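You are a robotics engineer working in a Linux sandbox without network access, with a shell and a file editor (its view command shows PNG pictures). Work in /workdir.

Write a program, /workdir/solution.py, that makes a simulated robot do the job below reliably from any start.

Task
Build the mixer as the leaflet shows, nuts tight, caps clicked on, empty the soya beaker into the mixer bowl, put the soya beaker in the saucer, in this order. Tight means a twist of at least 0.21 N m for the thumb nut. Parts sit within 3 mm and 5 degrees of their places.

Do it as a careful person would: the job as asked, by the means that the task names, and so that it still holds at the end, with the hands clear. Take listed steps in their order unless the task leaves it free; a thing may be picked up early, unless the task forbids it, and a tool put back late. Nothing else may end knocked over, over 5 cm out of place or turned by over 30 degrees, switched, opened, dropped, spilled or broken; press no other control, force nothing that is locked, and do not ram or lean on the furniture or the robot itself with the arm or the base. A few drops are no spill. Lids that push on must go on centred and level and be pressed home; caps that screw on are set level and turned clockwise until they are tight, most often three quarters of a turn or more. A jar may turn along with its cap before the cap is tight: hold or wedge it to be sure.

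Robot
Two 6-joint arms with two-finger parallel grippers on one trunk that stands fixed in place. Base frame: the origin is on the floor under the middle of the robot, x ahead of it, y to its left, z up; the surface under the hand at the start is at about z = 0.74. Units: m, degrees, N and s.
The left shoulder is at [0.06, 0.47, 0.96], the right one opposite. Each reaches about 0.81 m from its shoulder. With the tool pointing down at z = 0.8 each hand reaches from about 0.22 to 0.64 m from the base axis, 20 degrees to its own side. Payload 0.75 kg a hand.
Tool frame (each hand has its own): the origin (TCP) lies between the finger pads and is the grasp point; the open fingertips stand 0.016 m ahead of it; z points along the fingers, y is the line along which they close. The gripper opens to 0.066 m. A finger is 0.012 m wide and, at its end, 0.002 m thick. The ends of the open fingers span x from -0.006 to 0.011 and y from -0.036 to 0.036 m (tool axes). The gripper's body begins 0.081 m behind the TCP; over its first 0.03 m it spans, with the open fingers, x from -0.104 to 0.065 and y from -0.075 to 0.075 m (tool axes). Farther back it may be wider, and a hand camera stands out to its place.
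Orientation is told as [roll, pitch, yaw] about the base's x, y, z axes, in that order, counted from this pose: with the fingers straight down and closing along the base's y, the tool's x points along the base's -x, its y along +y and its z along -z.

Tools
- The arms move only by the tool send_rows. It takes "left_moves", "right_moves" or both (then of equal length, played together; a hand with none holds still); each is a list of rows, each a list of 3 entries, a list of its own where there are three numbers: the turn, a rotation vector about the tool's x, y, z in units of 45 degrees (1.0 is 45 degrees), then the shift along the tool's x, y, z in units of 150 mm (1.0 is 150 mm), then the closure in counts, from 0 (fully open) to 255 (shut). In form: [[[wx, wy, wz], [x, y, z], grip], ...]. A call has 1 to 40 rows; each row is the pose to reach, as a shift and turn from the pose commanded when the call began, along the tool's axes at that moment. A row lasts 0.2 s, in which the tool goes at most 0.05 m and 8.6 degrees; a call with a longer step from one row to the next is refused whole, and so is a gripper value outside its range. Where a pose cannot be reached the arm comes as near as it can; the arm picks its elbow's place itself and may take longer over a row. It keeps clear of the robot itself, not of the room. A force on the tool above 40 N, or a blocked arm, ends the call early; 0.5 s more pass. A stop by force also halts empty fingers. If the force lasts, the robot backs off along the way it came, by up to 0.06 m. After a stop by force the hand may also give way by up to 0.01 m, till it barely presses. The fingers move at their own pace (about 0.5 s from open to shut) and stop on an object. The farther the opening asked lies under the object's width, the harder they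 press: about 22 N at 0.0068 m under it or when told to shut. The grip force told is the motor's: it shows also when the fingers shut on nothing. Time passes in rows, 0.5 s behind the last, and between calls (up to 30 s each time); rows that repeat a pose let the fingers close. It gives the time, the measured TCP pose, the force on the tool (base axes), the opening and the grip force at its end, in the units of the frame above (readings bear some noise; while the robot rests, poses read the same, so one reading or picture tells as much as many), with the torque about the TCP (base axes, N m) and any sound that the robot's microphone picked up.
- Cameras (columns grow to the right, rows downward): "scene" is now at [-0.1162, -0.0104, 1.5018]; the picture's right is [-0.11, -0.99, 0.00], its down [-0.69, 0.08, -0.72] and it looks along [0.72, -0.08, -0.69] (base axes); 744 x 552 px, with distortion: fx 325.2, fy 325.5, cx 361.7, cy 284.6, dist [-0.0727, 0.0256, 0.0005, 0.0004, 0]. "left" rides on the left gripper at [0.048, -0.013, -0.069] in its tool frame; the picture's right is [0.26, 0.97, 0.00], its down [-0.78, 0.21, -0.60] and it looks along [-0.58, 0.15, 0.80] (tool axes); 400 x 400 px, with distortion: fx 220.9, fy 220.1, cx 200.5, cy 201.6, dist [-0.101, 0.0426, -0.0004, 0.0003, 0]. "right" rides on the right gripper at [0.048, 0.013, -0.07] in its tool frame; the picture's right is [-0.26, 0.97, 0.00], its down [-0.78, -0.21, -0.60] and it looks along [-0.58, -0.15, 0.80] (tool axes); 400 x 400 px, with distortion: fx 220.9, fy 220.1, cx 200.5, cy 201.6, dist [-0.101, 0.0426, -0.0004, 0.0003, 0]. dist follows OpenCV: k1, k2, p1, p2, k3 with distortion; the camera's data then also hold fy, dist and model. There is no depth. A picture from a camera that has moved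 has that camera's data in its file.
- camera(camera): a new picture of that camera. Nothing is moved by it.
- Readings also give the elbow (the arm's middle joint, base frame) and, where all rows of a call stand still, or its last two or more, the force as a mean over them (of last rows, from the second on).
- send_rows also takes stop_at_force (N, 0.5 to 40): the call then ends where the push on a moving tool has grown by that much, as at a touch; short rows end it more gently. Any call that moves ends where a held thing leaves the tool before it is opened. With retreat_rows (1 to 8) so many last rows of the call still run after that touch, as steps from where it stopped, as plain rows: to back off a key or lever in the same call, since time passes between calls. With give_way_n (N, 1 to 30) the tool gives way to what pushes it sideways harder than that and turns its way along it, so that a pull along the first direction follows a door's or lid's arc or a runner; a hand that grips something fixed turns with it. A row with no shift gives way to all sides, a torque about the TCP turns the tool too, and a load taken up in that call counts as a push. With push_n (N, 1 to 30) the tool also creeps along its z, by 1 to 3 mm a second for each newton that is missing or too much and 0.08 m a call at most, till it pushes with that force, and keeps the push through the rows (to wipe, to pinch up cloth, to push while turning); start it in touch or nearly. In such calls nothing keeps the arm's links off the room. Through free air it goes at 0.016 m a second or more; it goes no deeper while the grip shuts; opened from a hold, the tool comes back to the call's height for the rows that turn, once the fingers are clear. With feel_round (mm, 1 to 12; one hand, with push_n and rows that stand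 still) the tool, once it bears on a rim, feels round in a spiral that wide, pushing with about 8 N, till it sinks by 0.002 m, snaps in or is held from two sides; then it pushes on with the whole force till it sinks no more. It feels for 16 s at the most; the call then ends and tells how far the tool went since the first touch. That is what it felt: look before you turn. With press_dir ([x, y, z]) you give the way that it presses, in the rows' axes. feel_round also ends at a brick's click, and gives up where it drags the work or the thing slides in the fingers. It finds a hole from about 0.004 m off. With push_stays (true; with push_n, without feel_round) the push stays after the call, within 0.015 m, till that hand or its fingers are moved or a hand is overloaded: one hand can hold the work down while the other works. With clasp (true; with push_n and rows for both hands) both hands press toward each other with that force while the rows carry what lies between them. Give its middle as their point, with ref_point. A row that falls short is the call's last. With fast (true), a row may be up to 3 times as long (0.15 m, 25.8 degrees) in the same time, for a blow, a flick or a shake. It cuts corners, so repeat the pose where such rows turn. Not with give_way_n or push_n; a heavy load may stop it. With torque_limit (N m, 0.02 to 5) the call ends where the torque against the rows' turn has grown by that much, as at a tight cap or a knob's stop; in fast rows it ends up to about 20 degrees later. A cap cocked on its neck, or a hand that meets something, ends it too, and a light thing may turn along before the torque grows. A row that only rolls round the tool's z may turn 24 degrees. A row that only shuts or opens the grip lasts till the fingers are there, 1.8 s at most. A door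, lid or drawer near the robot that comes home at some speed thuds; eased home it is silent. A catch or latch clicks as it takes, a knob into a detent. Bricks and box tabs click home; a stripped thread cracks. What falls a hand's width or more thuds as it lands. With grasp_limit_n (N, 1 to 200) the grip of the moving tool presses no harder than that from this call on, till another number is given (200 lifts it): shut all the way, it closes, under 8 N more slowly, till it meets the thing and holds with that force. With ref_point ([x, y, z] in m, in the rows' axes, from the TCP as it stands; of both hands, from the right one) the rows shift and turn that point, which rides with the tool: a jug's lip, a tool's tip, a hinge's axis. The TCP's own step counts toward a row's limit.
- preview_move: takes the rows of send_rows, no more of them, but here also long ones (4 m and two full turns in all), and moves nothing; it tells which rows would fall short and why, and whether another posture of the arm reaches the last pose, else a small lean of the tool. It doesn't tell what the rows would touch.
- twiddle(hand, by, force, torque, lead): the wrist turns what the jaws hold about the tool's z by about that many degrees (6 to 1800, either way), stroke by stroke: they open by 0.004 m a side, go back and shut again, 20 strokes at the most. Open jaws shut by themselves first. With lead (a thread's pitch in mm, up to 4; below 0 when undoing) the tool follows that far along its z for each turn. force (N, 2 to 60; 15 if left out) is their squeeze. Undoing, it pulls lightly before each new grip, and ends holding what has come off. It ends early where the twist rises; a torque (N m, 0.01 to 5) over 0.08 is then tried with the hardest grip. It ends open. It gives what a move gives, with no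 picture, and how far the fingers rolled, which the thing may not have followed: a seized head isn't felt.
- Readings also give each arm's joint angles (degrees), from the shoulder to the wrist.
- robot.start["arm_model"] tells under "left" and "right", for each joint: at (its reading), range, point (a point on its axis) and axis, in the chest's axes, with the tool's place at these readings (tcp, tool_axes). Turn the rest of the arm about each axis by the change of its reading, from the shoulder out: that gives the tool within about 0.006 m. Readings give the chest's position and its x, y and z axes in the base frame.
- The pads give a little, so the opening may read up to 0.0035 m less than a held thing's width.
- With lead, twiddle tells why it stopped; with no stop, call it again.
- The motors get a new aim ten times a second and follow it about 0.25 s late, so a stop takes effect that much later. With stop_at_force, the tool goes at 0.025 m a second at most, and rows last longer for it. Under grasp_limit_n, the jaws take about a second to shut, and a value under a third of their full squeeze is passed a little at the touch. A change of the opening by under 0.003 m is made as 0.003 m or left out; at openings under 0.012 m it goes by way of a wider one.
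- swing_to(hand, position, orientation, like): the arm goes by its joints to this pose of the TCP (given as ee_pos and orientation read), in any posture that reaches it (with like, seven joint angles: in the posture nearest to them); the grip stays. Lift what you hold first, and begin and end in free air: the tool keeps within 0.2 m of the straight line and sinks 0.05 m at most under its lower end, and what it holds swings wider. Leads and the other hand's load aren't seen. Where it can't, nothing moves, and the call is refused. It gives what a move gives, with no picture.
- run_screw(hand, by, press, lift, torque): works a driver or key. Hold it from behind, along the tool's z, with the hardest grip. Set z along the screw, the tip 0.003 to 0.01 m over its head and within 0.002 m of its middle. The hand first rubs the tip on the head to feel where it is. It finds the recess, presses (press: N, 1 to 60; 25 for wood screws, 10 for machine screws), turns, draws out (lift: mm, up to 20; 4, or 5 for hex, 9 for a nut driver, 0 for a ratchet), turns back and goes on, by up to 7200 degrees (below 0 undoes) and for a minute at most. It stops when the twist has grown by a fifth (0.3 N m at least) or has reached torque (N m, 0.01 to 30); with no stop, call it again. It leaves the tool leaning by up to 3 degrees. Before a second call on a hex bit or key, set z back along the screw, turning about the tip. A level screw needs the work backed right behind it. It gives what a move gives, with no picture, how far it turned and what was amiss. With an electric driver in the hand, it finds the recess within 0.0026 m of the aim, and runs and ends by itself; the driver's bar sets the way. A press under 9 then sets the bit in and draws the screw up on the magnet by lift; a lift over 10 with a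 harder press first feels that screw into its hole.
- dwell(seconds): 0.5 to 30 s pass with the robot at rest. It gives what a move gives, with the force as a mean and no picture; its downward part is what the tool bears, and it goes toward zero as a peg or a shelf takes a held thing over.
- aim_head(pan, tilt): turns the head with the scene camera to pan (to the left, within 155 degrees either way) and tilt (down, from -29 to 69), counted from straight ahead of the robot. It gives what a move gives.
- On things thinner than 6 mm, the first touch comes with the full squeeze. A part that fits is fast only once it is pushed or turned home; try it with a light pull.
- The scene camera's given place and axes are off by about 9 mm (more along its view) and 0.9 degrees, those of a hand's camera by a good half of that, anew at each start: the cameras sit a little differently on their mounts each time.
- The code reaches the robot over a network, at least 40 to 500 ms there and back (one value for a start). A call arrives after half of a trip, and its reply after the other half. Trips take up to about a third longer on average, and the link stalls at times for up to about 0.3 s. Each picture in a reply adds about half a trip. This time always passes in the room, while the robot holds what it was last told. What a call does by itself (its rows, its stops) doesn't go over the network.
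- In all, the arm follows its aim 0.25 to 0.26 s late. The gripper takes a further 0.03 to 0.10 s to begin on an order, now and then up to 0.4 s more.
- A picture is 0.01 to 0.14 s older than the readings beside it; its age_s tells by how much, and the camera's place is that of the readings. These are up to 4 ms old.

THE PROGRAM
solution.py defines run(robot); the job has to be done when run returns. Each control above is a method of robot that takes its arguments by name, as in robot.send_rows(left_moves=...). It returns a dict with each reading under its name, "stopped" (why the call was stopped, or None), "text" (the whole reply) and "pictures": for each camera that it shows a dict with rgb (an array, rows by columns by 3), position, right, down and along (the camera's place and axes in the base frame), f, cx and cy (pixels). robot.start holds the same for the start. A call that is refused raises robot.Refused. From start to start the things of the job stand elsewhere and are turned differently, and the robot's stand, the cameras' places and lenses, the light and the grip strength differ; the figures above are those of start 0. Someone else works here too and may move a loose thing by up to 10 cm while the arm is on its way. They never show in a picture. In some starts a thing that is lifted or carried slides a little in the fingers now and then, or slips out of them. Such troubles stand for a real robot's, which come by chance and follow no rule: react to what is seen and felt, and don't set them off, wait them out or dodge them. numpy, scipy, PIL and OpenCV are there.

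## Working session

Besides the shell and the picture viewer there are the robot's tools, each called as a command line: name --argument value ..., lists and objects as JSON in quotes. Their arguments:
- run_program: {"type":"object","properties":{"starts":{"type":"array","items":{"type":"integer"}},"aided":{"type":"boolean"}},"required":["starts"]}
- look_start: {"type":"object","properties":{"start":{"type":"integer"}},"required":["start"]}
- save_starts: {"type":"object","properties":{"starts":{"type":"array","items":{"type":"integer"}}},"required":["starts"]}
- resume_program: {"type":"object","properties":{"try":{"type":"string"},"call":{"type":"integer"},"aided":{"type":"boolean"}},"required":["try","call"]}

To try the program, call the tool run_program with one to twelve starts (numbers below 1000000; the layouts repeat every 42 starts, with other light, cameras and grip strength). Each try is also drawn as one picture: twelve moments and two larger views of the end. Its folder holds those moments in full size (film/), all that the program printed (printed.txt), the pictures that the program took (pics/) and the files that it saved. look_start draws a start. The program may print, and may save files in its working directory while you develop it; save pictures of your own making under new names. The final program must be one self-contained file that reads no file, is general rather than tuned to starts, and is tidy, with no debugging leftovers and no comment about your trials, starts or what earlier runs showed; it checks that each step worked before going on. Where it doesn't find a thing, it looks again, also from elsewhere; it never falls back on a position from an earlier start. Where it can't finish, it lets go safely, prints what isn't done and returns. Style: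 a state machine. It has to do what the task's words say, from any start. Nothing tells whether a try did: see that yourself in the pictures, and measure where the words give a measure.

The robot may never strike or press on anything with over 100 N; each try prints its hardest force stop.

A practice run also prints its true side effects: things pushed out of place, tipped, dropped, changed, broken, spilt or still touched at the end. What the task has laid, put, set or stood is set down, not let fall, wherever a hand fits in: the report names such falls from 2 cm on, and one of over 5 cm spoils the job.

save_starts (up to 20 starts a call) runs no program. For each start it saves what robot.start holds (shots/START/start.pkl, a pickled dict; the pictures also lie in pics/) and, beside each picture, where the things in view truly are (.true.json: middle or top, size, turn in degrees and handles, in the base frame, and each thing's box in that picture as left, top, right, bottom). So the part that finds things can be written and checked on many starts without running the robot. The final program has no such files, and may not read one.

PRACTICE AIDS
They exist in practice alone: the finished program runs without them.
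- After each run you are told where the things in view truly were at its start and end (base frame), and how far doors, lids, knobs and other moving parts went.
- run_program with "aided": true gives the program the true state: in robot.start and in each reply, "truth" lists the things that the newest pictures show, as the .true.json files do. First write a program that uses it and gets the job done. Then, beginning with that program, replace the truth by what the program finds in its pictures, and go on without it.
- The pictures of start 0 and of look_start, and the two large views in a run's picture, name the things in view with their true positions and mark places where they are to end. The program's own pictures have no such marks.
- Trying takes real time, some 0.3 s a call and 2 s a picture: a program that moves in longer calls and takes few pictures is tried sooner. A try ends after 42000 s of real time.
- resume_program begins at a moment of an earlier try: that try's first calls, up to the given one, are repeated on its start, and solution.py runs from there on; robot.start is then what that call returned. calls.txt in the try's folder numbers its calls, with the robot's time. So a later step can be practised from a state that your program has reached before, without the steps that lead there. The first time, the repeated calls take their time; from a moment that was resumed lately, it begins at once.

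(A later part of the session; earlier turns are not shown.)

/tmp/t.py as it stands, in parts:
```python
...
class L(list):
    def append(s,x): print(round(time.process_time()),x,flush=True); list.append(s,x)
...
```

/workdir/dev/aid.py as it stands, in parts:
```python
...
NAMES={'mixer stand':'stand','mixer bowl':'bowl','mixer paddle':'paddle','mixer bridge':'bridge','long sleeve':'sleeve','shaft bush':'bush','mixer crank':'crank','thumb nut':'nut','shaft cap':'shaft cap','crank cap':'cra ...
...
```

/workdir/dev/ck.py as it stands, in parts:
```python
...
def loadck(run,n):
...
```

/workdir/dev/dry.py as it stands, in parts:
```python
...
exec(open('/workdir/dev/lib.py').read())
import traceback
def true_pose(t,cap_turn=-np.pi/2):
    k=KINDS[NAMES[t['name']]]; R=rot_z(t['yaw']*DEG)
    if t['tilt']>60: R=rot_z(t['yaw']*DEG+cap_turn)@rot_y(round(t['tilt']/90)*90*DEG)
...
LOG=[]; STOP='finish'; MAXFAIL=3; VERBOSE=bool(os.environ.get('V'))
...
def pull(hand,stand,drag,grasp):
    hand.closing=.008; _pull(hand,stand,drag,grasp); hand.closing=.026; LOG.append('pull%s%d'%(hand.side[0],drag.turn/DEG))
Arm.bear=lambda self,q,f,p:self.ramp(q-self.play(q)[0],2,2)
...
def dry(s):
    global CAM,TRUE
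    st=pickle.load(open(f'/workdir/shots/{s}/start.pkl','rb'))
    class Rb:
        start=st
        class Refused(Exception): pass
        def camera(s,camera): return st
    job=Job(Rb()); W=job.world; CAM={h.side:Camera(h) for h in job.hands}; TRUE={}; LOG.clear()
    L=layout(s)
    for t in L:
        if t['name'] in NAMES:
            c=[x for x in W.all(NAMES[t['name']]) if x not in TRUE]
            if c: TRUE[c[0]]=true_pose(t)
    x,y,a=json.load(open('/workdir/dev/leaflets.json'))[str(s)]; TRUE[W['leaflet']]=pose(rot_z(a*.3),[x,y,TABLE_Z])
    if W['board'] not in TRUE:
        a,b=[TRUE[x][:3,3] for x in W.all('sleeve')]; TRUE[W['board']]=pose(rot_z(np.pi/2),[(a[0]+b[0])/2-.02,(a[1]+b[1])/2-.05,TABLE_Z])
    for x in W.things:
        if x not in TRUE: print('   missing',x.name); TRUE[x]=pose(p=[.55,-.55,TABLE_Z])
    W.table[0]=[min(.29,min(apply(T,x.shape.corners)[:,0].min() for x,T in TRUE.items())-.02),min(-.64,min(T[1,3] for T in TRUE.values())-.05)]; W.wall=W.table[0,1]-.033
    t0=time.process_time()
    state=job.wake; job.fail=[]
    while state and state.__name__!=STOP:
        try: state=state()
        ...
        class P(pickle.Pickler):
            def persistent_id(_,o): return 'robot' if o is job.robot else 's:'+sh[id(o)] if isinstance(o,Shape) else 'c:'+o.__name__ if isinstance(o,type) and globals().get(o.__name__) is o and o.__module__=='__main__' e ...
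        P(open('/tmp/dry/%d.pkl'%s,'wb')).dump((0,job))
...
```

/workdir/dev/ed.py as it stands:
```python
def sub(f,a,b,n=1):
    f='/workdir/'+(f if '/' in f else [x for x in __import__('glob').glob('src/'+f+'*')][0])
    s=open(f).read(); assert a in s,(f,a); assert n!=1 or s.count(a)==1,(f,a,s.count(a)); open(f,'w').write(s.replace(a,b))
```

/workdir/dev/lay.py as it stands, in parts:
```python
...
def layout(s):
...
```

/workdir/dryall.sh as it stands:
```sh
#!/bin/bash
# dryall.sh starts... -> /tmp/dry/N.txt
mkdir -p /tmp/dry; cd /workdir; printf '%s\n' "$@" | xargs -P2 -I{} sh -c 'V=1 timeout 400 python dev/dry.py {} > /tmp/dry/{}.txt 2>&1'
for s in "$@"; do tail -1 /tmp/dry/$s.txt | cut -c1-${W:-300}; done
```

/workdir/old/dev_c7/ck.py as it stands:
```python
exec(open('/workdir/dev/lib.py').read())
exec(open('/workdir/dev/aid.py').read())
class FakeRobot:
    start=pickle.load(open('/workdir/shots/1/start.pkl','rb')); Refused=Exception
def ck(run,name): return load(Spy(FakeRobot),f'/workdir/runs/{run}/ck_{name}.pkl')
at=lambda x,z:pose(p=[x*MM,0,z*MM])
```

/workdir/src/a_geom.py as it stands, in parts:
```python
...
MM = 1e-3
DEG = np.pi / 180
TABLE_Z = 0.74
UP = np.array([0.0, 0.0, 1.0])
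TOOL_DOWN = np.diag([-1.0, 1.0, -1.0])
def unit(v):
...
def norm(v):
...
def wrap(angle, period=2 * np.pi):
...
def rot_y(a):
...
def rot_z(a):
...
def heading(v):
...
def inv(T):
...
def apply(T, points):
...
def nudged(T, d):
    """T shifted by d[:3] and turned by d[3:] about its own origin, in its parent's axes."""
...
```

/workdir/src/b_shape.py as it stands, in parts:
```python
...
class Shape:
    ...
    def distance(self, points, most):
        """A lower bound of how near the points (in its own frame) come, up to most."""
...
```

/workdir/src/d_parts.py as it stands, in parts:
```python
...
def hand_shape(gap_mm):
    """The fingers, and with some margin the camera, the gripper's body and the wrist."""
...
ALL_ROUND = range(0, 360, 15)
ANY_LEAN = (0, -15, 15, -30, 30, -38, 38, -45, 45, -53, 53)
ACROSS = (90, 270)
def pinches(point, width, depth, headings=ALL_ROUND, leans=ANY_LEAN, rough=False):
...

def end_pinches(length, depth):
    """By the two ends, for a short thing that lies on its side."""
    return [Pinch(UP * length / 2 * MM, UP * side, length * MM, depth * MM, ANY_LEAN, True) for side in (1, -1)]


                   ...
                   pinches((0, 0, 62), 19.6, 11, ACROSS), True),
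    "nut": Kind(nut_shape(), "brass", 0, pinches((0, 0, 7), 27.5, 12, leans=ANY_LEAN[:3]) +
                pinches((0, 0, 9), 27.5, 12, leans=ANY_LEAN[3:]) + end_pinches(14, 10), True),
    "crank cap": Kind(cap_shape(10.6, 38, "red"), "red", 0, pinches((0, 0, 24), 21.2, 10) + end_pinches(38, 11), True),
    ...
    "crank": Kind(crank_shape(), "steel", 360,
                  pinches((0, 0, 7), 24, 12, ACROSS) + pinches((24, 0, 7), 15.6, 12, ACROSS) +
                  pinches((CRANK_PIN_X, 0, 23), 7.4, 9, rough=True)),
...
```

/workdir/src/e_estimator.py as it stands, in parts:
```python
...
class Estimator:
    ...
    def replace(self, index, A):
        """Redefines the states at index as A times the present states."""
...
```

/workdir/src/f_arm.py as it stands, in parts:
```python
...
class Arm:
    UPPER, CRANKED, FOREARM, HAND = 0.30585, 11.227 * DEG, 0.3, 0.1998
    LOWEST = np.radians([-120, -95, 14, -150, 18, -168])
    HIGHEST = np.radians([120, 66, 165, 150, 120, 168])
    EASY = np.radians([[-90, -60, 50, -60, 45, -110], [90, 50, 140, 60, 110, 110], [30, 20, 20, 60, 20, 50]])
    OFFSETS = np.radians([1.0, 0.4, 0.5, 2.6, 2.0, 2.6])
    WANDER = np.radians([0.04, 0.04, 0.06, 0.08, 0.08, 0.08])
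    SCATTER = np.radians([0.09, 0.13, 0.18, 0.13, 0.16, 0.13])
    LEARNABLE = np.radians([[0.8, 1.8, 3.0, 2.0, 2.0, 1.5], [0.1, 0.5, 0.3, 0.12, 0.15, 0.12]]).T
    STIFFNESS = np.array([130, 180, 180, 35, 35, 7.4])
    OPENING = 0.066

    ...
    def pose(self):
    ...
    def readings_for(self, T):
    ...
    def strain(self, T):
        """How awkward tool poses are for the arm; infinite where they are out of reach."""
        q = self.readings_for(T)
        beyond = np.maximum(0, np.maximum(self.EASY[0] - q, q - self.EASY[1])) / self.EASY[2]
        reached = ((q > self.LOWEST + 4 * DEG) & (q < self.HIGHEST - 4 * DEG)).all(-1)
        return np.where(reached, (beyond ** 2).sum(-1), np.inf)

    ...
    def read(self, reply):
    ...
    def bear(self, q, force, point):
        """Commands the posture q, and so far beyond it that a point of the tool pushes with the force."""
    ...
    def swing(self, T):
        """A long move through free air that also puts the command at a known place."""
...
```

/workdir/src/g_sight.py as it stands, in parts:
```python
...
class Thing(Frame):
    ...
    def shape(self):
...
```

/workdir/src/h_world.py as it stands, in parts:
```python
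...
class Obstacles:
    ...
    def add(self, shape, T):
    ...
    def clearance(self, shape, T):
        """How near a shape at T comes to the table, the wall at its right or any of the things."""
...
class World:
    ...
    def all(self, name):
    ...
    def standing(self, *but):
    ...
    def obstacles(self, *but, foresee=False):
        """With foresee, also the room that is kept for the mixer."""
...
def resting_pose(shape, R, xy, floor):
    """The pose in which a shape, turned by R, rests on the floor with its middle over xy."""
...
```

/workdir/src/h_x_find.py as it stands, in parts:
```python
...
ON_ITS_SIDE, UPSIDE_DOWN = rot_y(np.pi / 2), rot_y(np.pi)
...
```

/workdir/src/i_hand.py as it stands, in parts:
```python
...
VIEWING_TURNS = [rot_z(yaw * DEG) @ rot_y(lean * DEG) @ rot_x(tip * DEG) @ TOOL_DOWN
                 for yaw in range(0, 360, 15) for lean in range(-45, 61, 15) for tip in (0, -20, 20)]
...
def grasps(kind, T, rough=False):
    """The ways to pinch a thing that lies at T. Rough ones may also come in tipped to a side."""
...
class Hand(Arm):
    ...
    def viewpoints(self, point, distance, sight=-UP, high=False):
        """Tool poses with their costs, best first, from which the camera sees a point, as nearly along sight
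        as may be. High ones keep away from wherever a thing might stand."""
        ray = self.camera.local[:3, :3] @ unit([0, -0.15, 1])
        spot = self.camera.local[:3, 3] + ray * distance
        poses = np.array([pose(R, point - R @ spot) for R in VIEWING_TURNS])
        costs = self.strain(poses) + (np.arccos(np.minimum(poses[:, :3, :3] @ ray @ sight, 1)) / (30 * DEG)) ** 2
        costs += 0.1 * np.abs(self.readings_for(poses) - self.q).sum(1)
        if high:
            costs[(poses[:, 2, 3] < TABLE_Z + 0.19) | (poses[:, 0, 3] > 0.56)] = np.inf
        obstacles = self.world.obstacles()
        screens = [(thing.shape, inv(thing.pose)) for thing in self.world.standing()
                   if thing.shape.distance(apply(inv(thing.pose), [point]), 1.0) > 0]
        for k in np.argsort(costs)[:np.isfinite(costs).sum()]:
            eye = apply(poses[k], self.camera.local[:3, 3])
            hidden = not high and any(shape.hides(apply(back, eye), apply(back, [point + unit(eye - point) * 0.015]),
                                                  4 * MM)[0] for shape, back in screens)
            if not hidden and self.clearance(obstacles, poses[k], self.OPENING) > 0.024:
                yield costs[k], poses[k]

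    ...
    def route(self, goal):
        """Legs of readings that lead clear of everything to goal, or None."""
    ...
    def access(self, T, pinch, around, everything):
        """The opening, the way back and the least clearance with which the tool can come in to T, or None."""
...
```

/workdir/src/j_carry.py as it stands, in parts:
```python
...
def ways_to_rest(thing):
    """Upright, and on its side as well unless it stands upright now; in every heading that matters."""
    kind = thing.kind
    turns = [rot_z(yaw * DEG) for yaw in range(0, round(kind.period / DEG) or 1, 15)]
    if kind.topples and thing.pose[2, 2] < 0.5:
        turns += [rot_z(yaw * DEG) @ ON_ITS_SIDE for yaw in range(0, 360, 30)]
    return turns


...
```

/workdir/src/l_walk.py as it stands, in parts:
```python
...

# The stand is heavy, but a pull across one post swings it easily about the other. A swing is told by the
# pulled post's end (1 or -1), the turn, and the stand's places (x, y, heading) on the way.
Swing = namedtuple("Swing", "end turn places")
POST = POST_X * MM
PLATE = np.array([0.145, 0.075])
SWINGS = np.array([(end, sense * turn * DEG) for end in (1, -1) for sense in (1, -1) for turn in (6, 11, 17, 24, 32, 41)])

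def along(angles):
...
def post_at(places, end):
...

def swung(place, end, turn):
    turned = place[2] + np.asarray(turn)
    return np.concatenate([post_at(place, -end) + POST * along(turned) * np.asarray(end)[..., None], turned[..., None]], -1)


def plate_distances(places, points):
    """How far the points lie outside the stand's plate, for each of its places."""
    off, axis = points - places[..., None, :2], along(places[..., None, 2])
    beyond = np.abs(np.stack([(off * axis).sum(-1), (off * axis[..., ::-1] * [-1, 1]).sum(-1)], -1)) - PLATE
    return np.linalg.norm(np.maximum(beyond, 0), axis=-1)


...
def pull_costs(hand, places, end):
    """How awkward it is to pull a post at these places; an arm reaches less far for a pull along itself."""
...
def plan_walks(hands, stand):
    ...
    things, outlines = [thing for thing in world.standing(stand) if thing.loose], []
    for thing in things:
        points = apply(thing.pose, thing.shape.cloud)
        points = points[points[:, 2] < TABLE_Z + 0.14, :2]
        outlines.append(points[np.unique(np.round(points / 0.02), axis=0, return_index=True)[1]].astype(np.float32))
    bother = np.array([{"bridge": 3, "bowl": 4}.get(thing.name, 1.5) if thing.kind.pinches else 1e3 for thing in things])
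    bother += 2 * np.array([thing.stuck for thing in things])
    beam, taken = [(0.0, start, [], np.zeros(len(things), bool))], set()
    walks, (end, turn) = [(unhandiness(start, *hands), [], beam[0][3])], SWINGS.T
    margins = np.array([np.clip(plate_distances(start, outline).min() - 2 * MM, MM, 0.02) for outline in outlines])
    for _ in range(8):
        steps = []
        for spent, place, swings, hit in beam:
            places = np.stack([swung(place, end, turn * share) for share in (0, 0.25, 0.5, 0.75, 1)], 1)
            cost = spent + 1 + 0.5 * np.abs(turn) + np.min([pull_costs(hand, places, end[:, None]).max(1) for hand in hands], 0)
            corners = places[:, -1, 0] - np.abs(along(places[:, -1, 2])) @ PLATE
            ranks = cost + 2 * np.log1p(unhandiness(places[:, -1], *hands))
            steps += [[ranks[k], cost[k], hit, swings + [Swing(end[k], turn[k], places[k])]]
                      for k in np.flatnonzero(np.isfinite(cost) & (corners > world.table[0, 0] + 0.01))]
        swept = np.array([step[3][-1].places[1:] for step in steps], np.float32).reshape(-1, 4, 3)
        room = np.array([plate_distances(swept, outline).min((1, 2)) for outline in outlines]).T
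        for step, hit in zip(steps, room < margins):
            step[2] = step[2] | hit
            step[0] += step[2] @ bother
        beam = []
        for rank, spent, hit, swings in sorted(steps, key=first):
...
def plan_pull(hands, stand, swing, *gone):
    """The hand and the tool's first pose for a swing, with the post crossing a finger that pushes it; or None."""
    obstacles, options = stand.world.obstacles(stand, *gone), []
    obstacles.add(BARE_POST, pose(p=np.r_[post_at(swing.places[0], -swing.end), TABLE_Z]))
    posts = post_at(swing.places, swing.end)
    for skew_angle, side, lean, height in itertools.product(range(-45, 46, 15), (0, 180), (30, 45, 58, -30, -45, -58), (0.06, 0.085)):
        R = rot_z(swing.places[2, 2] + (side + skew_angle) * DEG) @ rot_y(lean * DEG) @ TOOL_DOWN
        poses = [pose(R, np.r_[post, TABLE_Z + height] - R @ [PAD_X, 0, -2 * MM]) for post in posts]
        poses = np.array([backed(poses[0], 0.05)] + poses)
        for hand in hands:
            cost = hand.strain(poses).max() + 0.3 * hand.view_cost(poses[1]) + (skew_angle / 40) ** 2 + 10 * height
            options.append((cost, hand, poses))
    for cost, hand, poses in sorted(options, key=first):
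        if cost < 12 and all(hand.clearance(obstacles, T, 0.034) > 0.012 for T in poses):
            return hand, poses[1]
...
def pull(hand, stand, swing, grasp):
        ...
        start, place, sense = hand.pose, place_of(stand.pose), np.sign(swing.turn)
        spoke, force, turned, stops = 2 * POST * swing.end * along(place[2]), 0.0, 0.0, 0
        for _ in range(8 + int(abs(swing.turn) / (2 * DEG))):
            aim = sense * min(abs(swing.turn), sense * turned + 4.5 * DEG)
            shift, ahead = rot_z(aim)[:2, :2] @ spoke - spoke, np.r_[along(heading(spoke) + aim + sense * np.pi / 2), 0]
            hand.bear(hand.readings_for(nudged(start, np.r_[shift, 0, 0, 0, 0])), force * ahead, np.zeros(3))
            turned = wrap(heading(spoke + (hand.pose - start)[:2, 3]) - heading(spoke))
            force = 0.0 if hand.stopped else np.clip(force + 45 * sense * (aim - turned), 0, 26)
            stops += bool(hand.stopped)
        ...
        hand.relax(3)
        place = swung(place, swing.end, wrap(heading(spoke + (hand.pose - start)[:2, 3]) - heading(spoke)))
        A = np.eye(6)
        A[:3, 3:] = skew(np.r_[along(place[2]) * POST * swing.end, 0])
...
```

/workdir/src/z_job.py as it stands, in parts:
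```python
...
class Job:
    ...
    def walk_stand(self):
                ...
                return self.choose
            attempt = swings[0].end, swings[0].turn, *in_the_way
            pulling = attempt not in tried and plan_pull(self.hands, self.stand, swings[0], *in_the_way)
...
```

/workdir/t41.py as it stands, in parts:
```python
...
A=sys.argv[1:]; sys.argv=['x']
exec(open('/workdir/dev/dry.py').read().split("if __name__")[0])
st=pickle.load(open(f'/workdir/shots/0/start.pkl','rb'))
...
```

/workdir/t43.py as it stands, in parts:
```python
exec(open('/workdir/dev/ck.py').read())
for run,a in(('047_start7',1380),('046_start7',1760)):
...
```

```bash
cd /workdir && cat > /tmp/e.py <<'EOF'
exec(open('dev/ed.py').read())
sub('l_walk','''# The stand is heavy, but a pull across one post swings it easily about the other. A swing is told by the
# pulled post's end (1 or -1), the turn, and the stand's places (x, y, heading) on the way.
Swing = namedtuple("Swing", "end turn places")''','''# The stand is heavy, but a pull across one post swings it easily about the other, and a slanting pull also
# makes that other one creep after. A swing is told by the pulled post's end (1 or -1), the turn, the creep
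# as a share of the arc, and the stand's places (x, y, heading) on the way.
Swing = namedtuple("Swing", "end turn creep places")''')
sub('l_walk','''SWINGS = np.array([(end, sense * turn * DEG) for end in (1, -1) for sense in (1, -1) for turn in (6, 11, 17, 24, 32, 41)])''',
'''SWINGS = np.array([(end, sense * turn * DEG, creep) for end in (1, -1) for sense in (1, -1)
                   for turn, creep in ((6, 0), (11, 0), (17, 0), (24, 0), (32, 0), (41, 0), (17, 0.35), (32, 0.35))])''')
sub('l_walk','''def swung(place, end, turn):
    turned = place[2] + np.asarray(turn)
    return np.concatenate([post_at(place, -end) + POST * along(turned) * np.asarray(end)[..., None], turned[..., None]], -1)
''','''def swung(place, end, turn, creep):
    end, turn = np.asarray(end)[..., None], np.asarray(turn)[..., None]
    crept = 2 * POST * np.abs(turn) * np.asarray(creep)[..., None] * along(place[2] + turn[..., 0] / 2)
    middle = place[:2] + end * (crept + POST * (along(place[2] + turn[..., 0]) - along(place[2])))
    return np.concatenate([middle, place[2] + turn], -1)


def pull_heading(place, swing):
    """The way in which the post has to be pulled at a place."""
    return place[2] + np.pi * (swing.end < 0) + np.sign(swing.turn) * (np.pi / 2 - np.arctan(2 * swing.creep))
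''')
sub('l_walk','''walks, (end, turn) = [''','''walks, (end, turn, creep) = [''')
sub('l_walk','''swung(place, end, turn * share) for''','''swung(place, end, turn * share, creep) for''')
sub('l_walk','''            cost = spent + 1 + 0.5 * np.abs(turn) + np.min([pull_costs(hand, places, end[:, None]).max(1) for hand in hands], 0)
''','''            cost = spent + 1 + 0.5 * np.abs(turn) + 5 * creep
            cost += np.min([pull_costs(hand, places, end[:, None]).max(1) for hand in hands], 0)
''')
sub('l_walk','''Swing(end[k], turn[k], places[k])''','''Swing(*SWINGS[k], places[k])''')
sub('l_walk','''    posts = post_at(swing.places, swing.end)
    for skew_angle, side, lean, height in itertools.product(range(-45, 46, 15), (0, 180), (30, 45, 58, -30, -45, -58), (0.06, 0.085)):
        R = rot_z(swing.places[2, 2] + (side + skew_angle) * DEG) @ rot_y(lean * DEG) @ TOOL_DOWN
''','''    posts, ahead = post_at(swing.places, swing.end), pull_heading(swing.places[2], swing)
    leans = 30, 45, 58, -30, -45, -58
    for skew_angle, side, lean, height in itertools.product(range(-45, 46, 15), (90, -90), leans, (0.06, 0.085)):
        R = rot_z(ahead + (side + skew_angle) * DEG) @ rot_y(lean * DEG) @ TOOL_DOWN
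''')
sub('l_walk','''        spoke, force, turned, stops = 2 * POST * swing.end * along(place[2]), 0.0, 0.0, 0
        for _ in range(8 + int(abs(swing.turn) / (2 * DEG))):
            aim = sense * min(abs(swing.turn), sense * turned + 4.5 * DEG)
            shift, ahead = rot_z(aim)[:2, :2] @ spoke - spoke, np.r_[along(heading(spoke) + aim + sense * np.pi / 2), 0]
            hand.bear(hand.readings_for(nudged(start, np.r_[shift, 0, 0, 0, 0])), force * ahead, np.zeros(3))
            turned = wrap(heading(spoke + (hand.pose - start)[:2, 3]) - heading(spoke))
''','''        force, turned, stops = 0.0, 0.0, 0
        for _ in range(8 + int(abs(swing.turn) / (2 * DEG))):
            aim = sense * min(abs(swing.turn), sense * turned + 4.5 * DEG)
            goal = swung(place, swing.end, aim, swing.creep)
            shift, ahead = post_at(goal, swing.end) - post_at(place, swing.end), along(pull_heading(goal, swing))
            hand.bear(hand.readings_for(nudged(start, np.r_[shift, 0, 0, 0, 0])), force * np.r_[ahead, 0], np.zeros(3))
            turned = swing_made(place, swing.end, (hand.pose - start)[:2, 3])[0]
''')
sub('l_walk','''        place = swung(place, swing.end, wrap(heading(spoke + (hand.pose - start)[:2, 3]) - heading(spoke)))
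''','''        place = swung(place, swing.end, *swing_made(place, swing.end, (hand.pose - start)[:2, 3]))
''')
sub('l_walk','''def plate_distances(''','''def swing_made(place, end, shift):
    """The turn and the creep that go with a shift of the pulled post."""
    spoke = 2 * POST * end * along(place[2])
    gained = norm(spoke + shift) / norm(spoke)
    turn = wrap(heading(spoke + shift) - heading(spoke)) * (1 + gained) / 2
    return turn, (gained - 1) / max(abs(turn), 2 * DEG)


def plate_distances(''')
sub('z_job','attempt = swings[0].end, swings[0].turn, *in_the_way','attempt = *swings[0][:3], *in_the_way')
EOF
python /tmp/e.py; sed -i "s/LOG.append('pull%s%d'%(hand.side\[0\],drag.turn\/DEG))/LOG.append('pull%s%d%s'%(hand.side[0],drag.turn\/DEG,'c'*bool(drag.creep)))/" dev/dry.py
python - <<'EOF'
exec(open('/workdir/dev/lib.py').read())
pl=np.array([.6,0,.3])
for e in(1,-1):
  for t in(.5,-.3):
    p=swung(pl,e,t,.35); print(swing_made(pl,e,post_at(p,e)-post_at(pl,e)))
EOF
./dryall.sh 20 32 34 38; head -3 /tmp/dry/{20,32,34,38}.txt | cut -c1-400
```

```text
(0.5024364564069151, 0.3390692982384286)
(-0.3006369993682946, 0.34570755735746733)
(0.5024364564069151, 0.3390692982384286)
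(-0.3006369993682946, 0.34570755735746733)
20 OK t78 rows 5742 [ 456 -133  131] pulls 7 moves 5 ['crank_cap:r5.0', 'beaker:r6.9>(374,171)']
32 FAIL5 t60 rows 3872 [ 455 -141  -53] pulls 5 moves 3  fetch/clear_round: the crank can't be taken
34 FAIL4 t96 rows 4162 [ 467 -135  136] pulls 8 moves 1  fetch/clear_round: the crank cap can't be taken
38 OK t49 rows 5261 [408 -93 -44] pulls 6 moves 2 
==> /tmp/dry/20.txt <==
    bridge:r0.8>(476,-576) nut:r0.6>(512,-348) nut:r0.5>(512,-492) shaft_cap:r1.0>(344,-227) pullr32c pullr17c pullr-32c pullr-24 pullr-32 pullr-6 pullr-17 bowl:l1.0 paddle:r0.4 sleeve:r0.0 sleeve:r0.0 bridge:r0.3 bush:r0.3 nut:r0.3 nut:r0.3 crank:r0.4 crank_cap:r5.0 shaft_cap:r0.3 beaker:r6.9>(374,171) beaker:l0.1>(369,324)
20 OK t78 rows 5742 [ 456 -133  131] pulls 7 moves 5 ['crank_cap:r5.0', 'beaker:r6.9>(374,171)']

==> /tmp/dry/32.txt <==
    bridge:r1.4>(584,-468) nut:r0.8>(536,-576) crank_cap:r2.6>(334,-259) pullr32c pullr-32c pullr17c pullr-6 pullr-41 bowl:l4.0>(392,107) bowl:r0.1 paddle:r0.3 sleeve:r0.0 sleeve:r0.0 bridge:r0.2 bush:r0.3 nut:r0.3 nut:r0.3 ! ! !
32 FAIL5 t60 rows 3872 [ 455 -141  -53] pulls 5 moves 3  fetch/clear_round: the crank can't be taken

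==> /tmp/dry/34.txt <==
    bridge:r0.8>(476,-552) bush:r0.5>(584,-480) pullr-32c pullr32c pullr-11 pullr6 pullr-41 pullr6 pullr-11 pullr-24 bowl:l3.4 paddle:r0.5 sleeve:r0.0 sleeve:r0.1 bridge:r0.3 bush:r0.2 nut:r0.4 nut:r0.3 crank:r0.2 ! ! !
34 FAIL4 t96 rows 4162 [ 467 -135  136] pulls 8 moves 1  fetch/clear_round: the crank cap can't be taken

==> /tmp/dry/38.txt <==
    bridge:r0.8>(464,-576) nut:r0.5>(512,-408) pullr11 pulll11 pullr-6 pulll17 pulll41 pullr-11 bowl:l0.1 paddle:r0.0 sleeve:r0.0 sleeve:r0.0 bridge:r0.3 bush:r0.2 nut:r0.3 nut:r0.3 crank:r0.2 crank_cap:r2.1 shaft_cap:r0.4 beaker:l4.4>(400,352)
38 OK t49 rows 5261 [408 -93 -44] pulls 6 moves 2 
```

```bash
cd /workdir && cat > /tmp/a.py <<'EOF'
exec(open('/workdir/dev/lib.py').read())
for s in range(42):
    out=[]
    for t in layout(s):
        n=NAMES.get(t['name']); c=np.array(t['centre'][:2]); r=min(norm(c-[.06,-.47]),norm(c-[.06,.47]))
        if n and n not in('stand','board','saucer') and (r>.66 or c[0]<.28): out.append('%s(%d,%d) r%d y%d%s'%(n,*(c*1e3),r*1e3,t['yaw'],' t%d'%t['tilt'] if t['tilt'] else ''))
    if out: print(s,*out,sep='  ')
EOF
python /tmp/a.py
```

```text
1  bridge(264,-48) r468 y-90
4  bridge(249,-60) r451 y-93
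5  nut(275,-84) r441 y136 t45
7  bridge(250,-70) r442 y-96
8  bridge(268,-53) r465 y-93
9  paddle(751,-417) r693 y-3
12  shaft cap(263,-494) r204 y-72 t90
14  shaft cap(275,-288) r281 y-53
15  bridge(243,-51) r457 y-85
16  crank(670,-61) r734 y82
17  bridge(265,-58) r460 y-86
19  bridge(257,-54) r460 y-79  nut(272,-386) r228 y103
22  nut(276,-549) r229 y134
25  nut(267,67) r453 y-75 t25
29  bridge(224,-15) r483 y-91  shaft cap(278,-210) r339 y100
30  bridge(265,-50) r467 y-89  shaft cap(263,-220) r322 y178
32  crank(733,-445) r673 y44
33  bridge(252,-27) r482 y-98
34  crank cap(761,-421) r702 y-52 t90
36  bridge(250,-17) r491 y-97
39  crank(732,-424) r673 y2
41  bridge(259,-45) r469 y-98  bush(272,-280) r284 y-146  beaker(575,42) r669 y72
```

```bash
cd /workdir && ./dryall.sh 4 5 12 16 19 22 24 25 26 29 31 35 39 9; cat dev/ck.py
```

```text
4 FAIL3 t47 rows 3613 [ 426 -132  135] pulls 2 moves 2  fetch/clear_round: the shaft cap can't be taken
5 FAIL6 t65 rows 3185 [ 450 -127  128] pulls 6 moves 0  walk_stand/stage_any: the nut can't be moved fetch/clear_round: the nut can't be taken
12 FAIL3 t22 rows 3478 [ 409 -134  132] pulls 1 moves 1  fetch/examine/peer: the right hand finds no place to look from
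16 FAIL5 t71 rows 3477 [ 464 -123  -50] pulls 4 moves 2  fetch/clear_round: the crank can't be taken
19 FAIL4 t38 rows 3275 [ 447 -142  131] pulls 3 moves 1  fetch/clear_round: the crank cap can't be taken
22 OK t56 rows 4936 [ 436 -120  -42] pulls 4 moves 2 ['beaker:l4.7>(387,268)'] walk_stand/stage_any: the crank cap can't be moved
24 FAIL13 t64 rows 1441 [ 461 -119  -48] pulls 5 moves 1  make_room/examine/peer: the right hand finds no place to look from
25 FAIL6 t69 rows 3445 [ 416 -110  -46] pulls 2 moves 8  fetch/clear_round/stage_any/stage: there is no handier place for the beaker
26 FAIL7 t119 rows 4548 [ 460 -117  -45] pulls 6 moves 10  fetch/clear_round/stage_any/stage: there is no handier place for the crank cap
29 FAIL9 t61 rows 3231 [ 417 -123  -43] pulls 4 moves 10  fetch/clear_round/stage_any/stage: there is no handier place for the beaker
31 FAIL13 t44 rows 1492 [ 428 -110  135] pulls 4 moves 1  make_room/examine/peer: the right hand finds no place to look from
35 FAIL2 t34 rows 4262 [ 428 -117  126] pulls 2 moves 3 ['beaker:l5.2', 'beaker:l5.2', 'beaker:l5.2'] empty_beaker/pour: the beaker can't be poured as it is held
39 FAIL5 t34 rows 3322 [ 421 -113  -43] pulls 3 moves 2  fetch/clear_round: the crank can't be taken
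9 OK t56 rows 5150 [ 465 -155  -51] pulls 3 moves 4 ['bowl:l5.3>(512,83)', 'beaker:r5.9>(379,163)']
exec(open('/workdir/dev/lib.py').read())
def loadck(run,n):
    sh={**{n:k.shape for n,k in KINDS.items()},'PEG':PEG,'MIXER':MIXER}
    class U(pickle.Unpickler):
        def persistent_load(s,i): return None if i in('robot','pic') else sh[i[2:]] if i[0]=='s' else globals()[i[2:]]
    return U(open(f'/workdir/runs/{run}/ck/{n:04d}.pkl' if run else f'/tmp/dry/{n}.pkl','rb')).load()[1]
```

```bash
cd /workdir && cat > dev/why.py <<'EOF'
"""why.py start thing : which grasps are reachable / free"""
exec(open('/workdir/dev/ck.py').read())
def why(job,thing,show=6):
    W=job.world; around=W.obstacles(thing); every=W.obstacles(thing); every.add(thing.shape,thing.pose)
    print(thing.name,(thing.middle*1e3).round(),'z',thing.pose[:3,2].round(2),'x',thing.pose[:3,0].round(2),'near:',[(o.name,round(1e3*thing.shape.distance(apply(inv(thing.pose)@o.pose,o.shape.cloud),.2))) for o in W.standing(thing) if thing.shape.distance(apply(inv(thing.pose)@o.pose,o.shape.cloud),.2)<.1],'wall %.0f'%(1e3*(thing.middle[1]-W.wall)))
    ways=list(grasps(thing.kind,thing.pose,True))
    for h in job.hands:
        rows=[]
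        for w in ways:
            T=thing.pose@w.entry; q=h.readings_for(T); over=np.maximum(h.LOWEST+4*DEG-q,q-h.HIGHEST+4*DEG)/DEG
            if over.max()<12:
                op=min(.066,w.pinch.width+.008); c=h.clearance(around,T,op,False)
                sh=hand_shape(round(op/MM)); cs={o.name:sh.distance(apply(inv(T)@o.pose,o.shape.cloud),.03) for o in W.standing(thing)}; cs['table']=apply(T,sh.corners)[:,2].min()-TABLE_Z; cs['wall']=apply(T,sh.corners)[:,1].min()-W.wall
                k=min(cs,key=cs.get); k=k if cs[k]<c+1e-4 else 'trunk/forearm'
                rows.append((max(0,over.max())+max(0,1-c*1e3)*.5,'lean%d w%.0f p%s q%s over%.0f(j%d) clear%.1f(%s) acc=%s'%(w.lean,w.pinch.width*1e3,(w.pinch.point*1e3).round(),(q/DEG).round().astype(int),over.max(),over.argmax()+1,c*1e3,k,h.access(T,w.pinch,around,every) if over.max()<0 and c>0 else '-')))
        print(h.side,len(ways),len(rows))
        for r in sorted(rows,key=first)[:show]: print('   ',r[1])
if __name__=='__main__':
    for a in sys.argv[1:]:
        s,n=a.split(':'); job=loadck(None,int(s)); print('==',s)
        for t in job.world.all(n.replace('_',' ')):
            if t.loose: why(job,t,4)
EOF
python dev/why.py 16:crank 32:crank 39:crank 34:crank_cap 19:crank_cap 5:nut 25:nut 26:nut 29:bridge 4:shaft_cap 2>&1 | cut -c1-220
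```

```text
== 16
crank [670. -61. 757.] z [0. 0. 1.] x [0.14 0.99 0.  ] near: [('stand', 59), ('leaflet', 71), ('bowl', 96)] wall 612
left 836 0
right 836 0
== 32
crank [ 733. -445.  757.] z [0. 0. 1.] x [0.72 0.69 0.  ] near: [] wall 228
left 836 0
right 836 119
    lean53 w7 p[70.  0. 23.] q[ 10  62  60 -69  22  84] over0(j2) clear8.2(table) acc=-
    lean38 w24 p[0. 0. 7.] q[ -9  62  54  42  47 102] over0(j2) clear2.4(table) acc=-
    lean68 w7 p[70.  0. 23.] q[ 11  62  59 -72  23  96] over0(j2) clear2.9(table) acc=-
    lean58 w7 p[70.  0. 23.] q[   5   63   51   -5   27 -160] over1(j2) clear9.3(table) acc=-
== 39
crank [ 732. -424.  757.] z [0. 0. 1.] x [1.   0.03 0.  ] near: [] wall 268
left 836 0
right 836 85
    lean30 w24 p[0. 0. 7.] q[ 4 54 67 -2 29  4] over-7(j5) clear-0.2(table) acc=-
    lean30 w16 p[24.  0.  7.] q[ 4 60 56 -2 34  4] over-2(j2) clear-0.2(table) acc=-
    lean68 w7 p[70.  0. 23.] q[  9  64  57 -68  20  89] over2(j5) clear2.9(table) acc=-
    lean62 w7 p[70.  0. 23.] q[  0  64  52  32  22 -52] over2(j2) clear11.6(table) acc=-
== 34
crank cap [ 761. -421.  751.] z [-0.79 -0.62  0.  ] x [-0. -0. -1.] near: [('leaflet', 70)] wall 252
left 88 0
right 88 5
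    lean45 w21 p[ 0.  0. 24.] q[ -4  70  41  45  42 -69] over8(j2) clear1.1(table) acc=-
    lean53 w21 p[ 0.  0. 24.] q[ -6  69  48  63  38 -88] over7(j2) clear-3.6(table) acc=-
    lean45 w21 p[ 0.  0. 24.] q[ -5  70  42  46  42 110] over8(j2) clear-6.0(table) acc=-
    lean38 w21 p[ 0.  0. 24.] q[ -3  73  31  32  50 123] over11(j2) clear4.4(table) acc=-
== 19
crank cap [ 352. -244.  746.] z [-0.53 -0.85  0.  ] x [-0. -0. -1.] near: [('stand', 34), ('board', -4), ('bridge', 98), ('bowl', 42), ('paddle', 64)] wall 429
left 88 0
right 88 87
    lean0 w21 p[ 0.  0. 24.] q[ 38  27 117   0  36 -20] over-14(j5) clear-1.5(board) acc=-
    lean15 w38 p[ 0.  0. 19.] q[ 46  27 120 -28  33 101] over-11(j5) clear-1.7(board) acc=-
    lean30 w38 p[ 0.  0. 19.] q[ 54  30 121 -52  39 130] over-17(j5) clear-2.5(table) acc=-
    lean38 w38 p[ 0.  0. 19.] q[ 58  33 121 -60  45 141] over-23(j6) clear-3.0(table) acc=-
== 5
nut [275. -84. 740.] z [0. 0. 1.] x [-0.72  0.69  0.  ] near: [('stand', 24), ('bowl', 80), ('sleeve', 90)] wall 607
left 264 130
    lean30 w28 p[0. 0. 9.] q[ -64   48   81  -29   26 -132] over-4(j5) clear-2.7(table) acc=-
    lean15 w28 p[0. 0. 7.] q[ -67   54   64   -8   48 -153] over-8(j2) clear-4.5(table) acc=-
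    lean30 w28 p[0. 0. 9.] q[-65  48  80 -28  26  47] over-4(j5) clear-5.2(table) acc=-
    lean15 w28 p[0. 0. 7.] q[-67  55  63  -7  48  26] over-7(j2) clear-5.8(table) acc=-
right 264 235
    lean38 w28 p[0. 0. 9.] q[ 50  32 123 103  25  41] over-3(j5) clear-2.6(table) acc=-
    lean30 w28 p[0. 0. 9.] q[ 67  56  66 -12  86 -21] over-6(j2) clear-2.7(table) acc=-
    lean38 w28 p[0. 0. 9.] q[ 68  62  55 -14  98 -21] over0(j2) clear-2.6(table) acc=-
    lean0 w28 p[0. 0. 7.] q[ 61  37  97   0  45 -30] over-23(j5) clear-4.0(table) acc=-
== 25
nut [267.  67. 742.] z [0. 0. 1.] x [ 0.26 -0.97  0.  ] near: [('stand', 72), ('beaker', 93), ('sleeve', 82)] wall 740
left 264 231
    lean0 w28 p[0. 0. 7.] q[-63  38  94   0  47 -78] over-24(j2) clear-2.0(table) acc=-
    lean0 w28 p[0. 0. 7.] q[ -63   38   95    0   47 -153] over-11(j6) clear-2.0(table) acc=-
    lean15 w28 p[0. 0. 7.] q[-56  39  94 -20  49 107] over-23(j2) clear-3.8(table) acc=-
    lean15 w28 p[0. 0. 7.] q[-56  38  98 -22  43  95] over-21(j5) clear-3.8(table) acc=-
right 264 147
    lean0 w28 p[0. 0. 7.] q[69 62 47  0 71 54] over-0(j2) clear-2.0(table) acc=-
    lean0 w28 p[0. 0. 7.] q[ 69  62  47   0  71 -21] over-0(j2) clear-2.0(table) acc=-
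    lean0 w28 p[0. 0. 7.] q[69 62 47  0 71 69] over-0(j2) clear-7.6(bridge) acc=-
    lean15 w28 p[0. 0. 7.] q[ 74  58  57 -16  62  81] over-4(j2) clear-7.6(bridge) acc=-
== 26
nut [ 464. -576.  747.] z [-0. -0.  1.] x [ 0.87  0.5  -0.  ] near: [('crank cap', 48)] wall 97
left 264 0
right 264 247
    lean0 w28 p[0. 0. 7.] q[-15  33 104   0  43 -15] over-21(j5) clear3.0(table) acc=(0.0475, 0.04, np.float64(0.0030000000000000027))
    lean15 w28 p[0. 0. 7.] q[-13  41  89  -4  64 -11] over-21(j2) clear2.5(table) acc=(0.0475, 0.04, np.float64(0.0025151309865976135))
    lean0 w28 p[0. 0. 7.] q[-15  33 104   0  43 -30] over-21(j5) clear2.0(wall) acc=None
    lean15 w28 p[0. 0. 7.] q[-11  41  90  -7  63 -22] over-21(j2) clear2.5(table) acc=(0.0475, 0.04, np.float64(0.0025151309865976135))
nut [ 338. -430.  741.] z [0. 0. 1.] x [-0.94 -0.34  0.  ] near: [('board', -1)] wall 243
left 264 0
right 264 231
    lean38 w28 p[0. 0. 9.] q[-17  30 130  49  49  25] over-27(j5) clear-1.6(table) acc=-
    lean38 w28 p[0. 0. 9.] q[-15  32 124  38  55  25] over-30(j2) clear-1.6(table) acc=-
    lean38 w28 p[0. 0. 9.] q[-11  34 117  29  61  22] over-28(j2) clear-1.6(table) acc=-
    lean38 w28 p[0. 0. 9.] q[ -2  38 108  15  70  13] over-24(j2) clear-1.6(table) acc=-
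== 29
bridge [224. -15. 745.] z [0. 0. 1.] x [-0.02 -1.    0.  ] near: [('stand', 23), ('beaker', 87), ('bowl', 93), ('sleeve', 74)] wall 658
left 110 94
    lean0 w12 p[ 0. 15.  5.] q[-70  48  73   0  58  21] over-14(j2) clear-6.0(trunk/forearm) acc=-
    lean0 w12 p[ 0. 15.  5.] q[ -70   48   74    0   58 -159] over-5(j6) clear-6.0(trunk/forearm) acc=-
    lean53 w12 p[ 0. 15.  5.] q[ -60   41   98  -52   32 -103] over-10(j5) clear-7.6(trunk/forearm) acc=-
    lean24 w42 p[0. 0. 5.] q[-63  41  93 -34  37  81] over-15(j5) clear-9.5(trunk/forearm) acc=-
right 110 99
    lean0 w12 p[ 0. 15.  5.] q[ 68  43  84   0  53 159] over-5(j6) clear-6.0(trunk/forearm) acc=-
    lean0 w12 p[ 0. 15.  5.] q[ 69  43  83   0  53 -20] over-19(j2) clear-6.0(trunk/forearm) acc=-
    lean24 w42 p[0. 0. 5.] q[ 62  37 101  37  33 -85] over-11(j5) clear-10.0(trunk/forearm) acc=-
    lean44 w12 p[  0. -15.   5.] q[ 67  44  83  12  58 151] over-13(j6) clear-10.8(trunk/forearm) acc=-
== 4
shaft cap [ 398. -438.  748.] z [ 0. -0. -1.] x [-0.48  0.87 -0.  ] near: [('board', 26)] wall 247
left 264 0
right 264 240
    lean0 w18 p[0. 0. 9.] q[  6  24 123   0  33 -23] over-11(j5) clear2.0(table) acc=(0.038000000000000006, 0.04, np.float64(0.0020000000000000018))
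    lean15 w18 p[0. 0. 9.] q[  9  31 111  -7  52 -16] over-30(j5) clear1.5(table) acc=(0.038000000000000006, 0.04, np.float64(0.0015492051603085422))
    lean30 w18 p[0. 0. 9.] q[ 11  40  98  -9  71 -13] over-22(j2) clear1.5(table) acc=(0.038000000000000006, 0.04, np.float64(0.0014698729810778133))
    lean38 w18 p[0. 0. 9.] q[ 12  45  91 -11  81 -12] over-17(j2) clear1.6(table) acc=(0.038000000000000006, 0.04, np.float64(0.0015823586911848375))
```

```bash
cd /workdir && cat > /tmp/a.py <<'EOF'
exec(open('/workdir/dev/ck.py').read())
for s in (12,24,31):
    job=loadck(None,s); W=job.world; h=job.right
    for t in W.things:
        if t.loose and not t.known:
            print(s,t.name,(t.middle*1e3).round(),t.pose[:3,2].round(2),'hand at',(h.pose[:3,3]*1e3).round(),(h.q/DEG).round(),'clear %.0f'%(1e3*h.clearance(W.obstacles(),h.pose)))
            outward=unit((t.middle-h.shoulder)*[1,1,0]); axis=t.pose[:3,2]*np.sign(t.pose[:3,2]@outward) if abs(t.pose[2,2])<.5 else outward
            for sight in(-UP,unit(axis-UP)):
                vp=list(itertools.islice(h.viewpoints(t.middle,.135+t.shape.radius,sight),15))
                print('  ',len(vp),[(round(c,1),bool(h.route(T))) for c,T in vp[:6]])
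EOF
python /tmp/a.py; cat src/m_pour.py
```

```text
12 shaft cap [ 263. -494.  747.] [-0.95 -0.31  0.  ] hand at [ 235. -529.  973.] [-12. -10. 124.  -6.  96. -11.] clear 30
   0 []
   0 []
24 nut [ 668. -303.  747.] [0. 0. 1.] hand at [ 555. -351.  967.] [ 5. 22. 80. 23. 66. 60.] clear 30
   0 []
   0 []
31 nut [ 456. -291.  747.] [0. 0. 1.] hand at [ 393. -319.  973.] [ 32.  20.  84. -14. 102. -28.] clear 30
   0 []
   0 []
# ---------------------------------------------------------------------------
# Pouring from the beaker into the bowl, beside the bridge
# ---------------------------------------------------------------------------

TILTS = np.array([0, 20, 40, 58, 75, 92, 108, 123, 138]) * DEG
LIP = np.array([27.9, 0, 85]) * MM
SPINS = np.array([pose(rot_z(angle * DEG)) for angle in range(0, 360, 15)])


def tipped_poses(tilt):
    """The beaker's poses on the stand at a tilt, its lip over the bowl and its x toward the lip, with their costs."""
    poses, costs = [], []
    for side, toward, height in itertools.product((1, -1), SPINS[:, :3, :3], np.arange(98, 200, 11) * MM):
        outward, R = toward[1, 0] * side, toward @ rot_y(tilt)
        lip = np.array([-0.022 * toward[0, 0], side * (0.05 - 0.009 * outward), height])
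        if tilt < 70 * DEG or height < 0.15 and outward < 0.55:
            poses.append(pose(R, lip - R @ LIP))
            costs.append((12 * (height - 0.098) + 0.3 * max(outward, 0)) * (0.15 + (tilt > 70 * DEG)))
    return np.array(poses), np.array(costs)


def pours(hand, beaker, stand, hold):
    """Ways to tip the beaker from upright to well over, found from the last tilt backwards.
    Best first, and one for each heading of the tool: their costs and the tool's poses."""
    relief, onward = Relief(beaker.world.obstacles(beaker)), None
    for tilt in TILTS[::-1]:
        poses, costs = tipped_poses(tilt)
        clear = relief.headroom(beaker.shape, stand.pose @ poses) > 5 * MM
        tools = (stand.pose @ poses[clear, None] @ SPINS @ hold).reshape(-1, 4, 4)
        costs, q = costs[clear].repeat(len(SPINS)) + hand.strain(tools) / len(TILTS), hand.readings_for(tools)
        some = np.flatnonzero(costs < 2)
        if onward:
            later_costs, later_q, later = onward
            jumps = cdist(q[some], later_q, "chebyshev")
            apart = cdist(tools[some, :3, 3], later[:, 0, :3, 3])
            sums = np.where((jumps < 42 * DEG) & (apart < 0.04), later_costs + 0.3 * jumps ** 2 + 2 * apart, np.inf)
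            costs[some] += sums.min(1)
            follower = dict(zip(some, sums.argmin(1)))
        some = some[np.argsort(costs[some])[:np.isfinite(costs[some]).sum()]]
        some = some[relief.headroom(hand_shape(56), tools[some]) > 7 * MM][:600]
        if not len(some):
            return []
        ways = np.array([[tools[k], *later[follower[k]]] for k in some]) if onward else tools[some, None]
        onward = costs[some], q[some], ways
    facings = [round(heading(way[0, :, 1]) / (15 * DEG)) for way in ways]
    return [(costs[some[k]], ways[k]) for k in sorted(np.unique(facings, return_index=True)[1])]


def pouring_starts(hand, beaker, stand):
    """The beaker's poses before a pour, and a function that costs the tool's poses there; None if it can't pour."""
    holds = {round(grasp.held[2, 0], 2): grasp.held for grasp in grasps(beaker.kind, beaker.pose) if grasp.lean > 35}
    found = [(cost, way[0], hold) for hold in holds.values() for cost, way in pours(hand, beaker, stand, hold)]
    if not found:
        return None
    costs, axes = np.array([entry[0] for entry in found]), np.array([entry[1][:3, :3].ravel() for entry in found])

    def cost(tools):
        alike = tools[..., :3, :3].reshape(*tools.shape[:-2], 9) @ axes.T > 1 + 2 * np.cos(3 * DEG)
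        return np.where(alike, costs, np.inf).min(-1)

    _, start, hold = min(found, key=first)
    return beaker.kind.alike(start @ inv(hold)), cost


def pour(hand, stand):
    """Tips the beaker slowly over the bowl, rocks it a little, and rights it again."""
    beaker, obstacles = hand.held, hand.world.obstacles()
    for _, way in pours(hand, beaker, stand, inv(beaker.local)):
        if all(hand.clearance(obstacles, T, load=False) > 4 * MM for T in way) and hand.route(way[0]):
            break
    else:
        raise Setback("the beaker can't be poured as it is held")
    on_stand = inv(stand.pose) @ way @ beaker.local
    hand.travel(way[0])
    hand.look(stand, beaker)
    way = stand.pose @ on_stand @ inv(beaker.local)
    for tilt, T in zip(TILTS, way):
        hand.move(T, 0.012 if tilt < 70 * DEG else 0.004)
        hand.check()
        hand.settle(T, across=3 * MM, along=3 * MM, lean=3 * DEG, tries=1)
    for T in [*way[[-2, -1, -1]], *way[-2::-1]]:
        hand.move(T, 0.025)
        hand.check()


def shows_beans(view, beaker):
    """Whether the beaker's floor looks mottled and paler than its own deep orange; None if it can't be seen."""
    floor = np.array([rot_z(a * DEG)[:, 0] * r * MM + UP * 8 * MM for r in range(0, 18, 2) for a in range(0, 360, 15)])
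    pixels, shown = view.pixels_of(apply(beaker.pose, floor))
    shown &= ~beaker.shape.hides(apply(inv(beaker.pose), view.pose[:3, 3]), floor, -2 * MM)
    if shown.mean() < 0.6:
        return None
    red, _, blue = sample(blur(view.level, 1.2), pixels[None, shown])[0].T
    return red.std() > 0.19 * red.mean() and blue.mean() > 0.25 * red.mean() or blue.mean() > 0.55 * red.mean()
```

```bash
cd /workdir && cat > /tmp/e.py <<'EOF'
exec(open('dev/ed.py').read())
sub('i_hand','''        spot = self.camera.local[:3, 3] + ray * distance
        poses = np.array([pose(R, point - R @ spot) for R in VIEWING_TURNS])
''','''        extras = np.array([0] if high else [0, 0.035, 0.08])
        poses = np.array([pose(R, point - R @ (self.camera.local[:3, 3] + ray * (distance + extra)))
                          for extra in extras for R in VIEWING_TURNS])
''')
sub('i_hand','''        costs += 0.1 * np.abs(self.readings_for(poses) - self.q).sum(1)
''','''        costs += 0.1 * np.abs(self.readings_for(poses) - self.q).sum(1) + 40 * extras.repeat(len(VIEWING_TURNS))
''')
sub('f_arm','HIGHEST = np.radians([120, 66,','HIGHEST = np.radians([120, 67,')
sub('f_arm','(q > self.LOWEST + 4 * DEG) & (q < self.HIGHEST - 4 * DEG)','(q > self.LOWEST + 2.5 * DEG) & (q < self.HIGHEST - 2.5 * DEG)')
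sub('d_parts','''def end_pinches(''','''def low_pinches(x, width, headings=ALL_ROUND):
    """For a flat thing: a leaning tool takes it higher up, to keep the fingertips off the table."""
    return pinches((x, 0, 7), width, 12, headings, ANY_LEAN[:3]) + pinches((x, 0, 9), width, 12, headings, ANY_LEAN[3:])


def end_pinches(''')
sub('d_parts','''pinches((0, 0, 7), 27.5, 12, leans=ANY_LEAN[:3]) +
                pinches((0, 0, 9), 27.5, 12, leans=ANY_LEAN[3:]) + end_pinches(14, 10), True),''','''low_pinches(0, 27.5) + end_pinches(14, 10), True),''')
sub('d_parts','''                  pinches((0, 0, 7), 24, 12, ACROSS) + pinches((24, 0, 7), 15.6, 12, ACROSS) +''','''                  low_pinches(0, 24, ACROSS) + low_pinches(24, 15.6, ACROSS) +''')
sub('j_carry','''    """Upright, and on its side as well unless it stands upright now; in every heading that matters."""''','''    """Upright, and on its side as well unless it stands upright now; in every heading that matters.
    A thing that stands on its head need only be tipped so far that it comes to lie."""''')
sub('j_carry','''        turns += [rot_z(yaw * DEG) @ ON_ITS_SIDE for yaw in range(0, 360, 30)]''','''        lying = rot_y((110 if thing.pose[2, 2] < -0.7 else 90) * DEG)
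        turns += [rot_z(yaw * DEG) @ lying for yaw in range(0, 360, 30)]''')
EOF
python /tmp/e.py; grep -n "ON_ITS_SIDE" src/*.py
python - <<'EOF'
s=open('/workdir/dev/dry.py').read()
s=s.replace("""    if W['board'] not in TRUE:""","""    for x,t in TILT.items():
        c=np.array(t['centre']); o=min((W['bridge'],W['board']),key=lambda o:norm(apply(TRUE[o],o.shape.cloud)-c,axis=1).min() if o in TRUE else 9); P=apply(TRUE[o],o.shape.cloud); d=unit((c-P[norm(P-c,axis=1).argmin()])*[1,1,0])
        if t['tilt']<60: R=rot_z(heading(d))@rot_y(t['tilt']*DEG)
        else:
            R=TRUE[x][:3,:3]; a=heading(R[:,2]); R=rot_z(a+np.pi*(R[:,2]@d<0))@rot_y(t['tilt']*DEG)
        TRUE[x]=resting_pose(x.shape,R,c[:2],TABLE_Z)
    if W['board'] not in TRUE:""")
s=s.replace("if c: TRUE[c[0]]=true_pose(t)","""if c: TRUE[c[0]]=true_pose(t)
            if c and 5<t['tilt']%90<85: TILT[c[0]]=t""").replace("TRUE={}; LOG","TRUE={}; TILT={}; LOG")
s=s.replace("import traceback","import traceback\nnorm_=norm\ndef norm(v,axis=None): return norm_(v) if axis is None else np.linalg.norm(v,axis=axis)")
open('/workdir/dev/dry.py','w').write(s)
EOF
./dryall.sh 4 5 12 19 24 25 26 31 32 39
```

```text
src/h_x_find.py:6:ON_ITS_SIDE, UPSIDE_DOWN = rot_y(np.pi / 2), rot_y(np.pi)
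src/h_x_find.py:115:    return turns + [(rot_z(yaw * DEG) @ ON_ITS_SIDE, 14) for yaw in range(0, 180, 30) if kind.topples]
4 OK t65 rows 4872 [ 426 -132  135] pulls 2 moves 4 ['beaker:l4.7>(298,249)']
5 FAIL6 t47 rows 2853 [ 433 -119  123] pulls 4 moves 0  walk_stand/stage_any: the nut can't be moved fetch/clear_round: the nut can't be taken
12 FAIL3 t20 rows 3443 [ 409 -134  132] pulls 1 moves 1  fetch/clear_round: the shaft cap can't be taken
19 OK t33 rows 4760 [ 447 -142  131] pulls 3 moves 3 ['beaker:l5.8>(315,362)']
24 OK t62 rows 5140 [ 461 -119  -48] pulls 5 moves 3 ['beaker:r4.9>(374,157)']
25 OK t24 rows 4814 [ 416 -110  -46] pulls 2 moves 3 
26 OK t74 rows 5394 [ 460 -117  -45] pulls 6 moves 3 ['beaker:l5.6>(432,307)']
31 OK t34 rows 4932 [ 428 -110  135] pulls 4 moves 2 
32 OK t58 rows 5785 [ 455 -141  -53] pulls 5 moves 6 ['beaker:l7.1>(404,95)', 'beaker:r4.9>(403,96)']
39 OK t28 rows 4784 [ 421 -113  -43] pulls 3 moves 2 ['beaker:l4.7>(335,252)']
```

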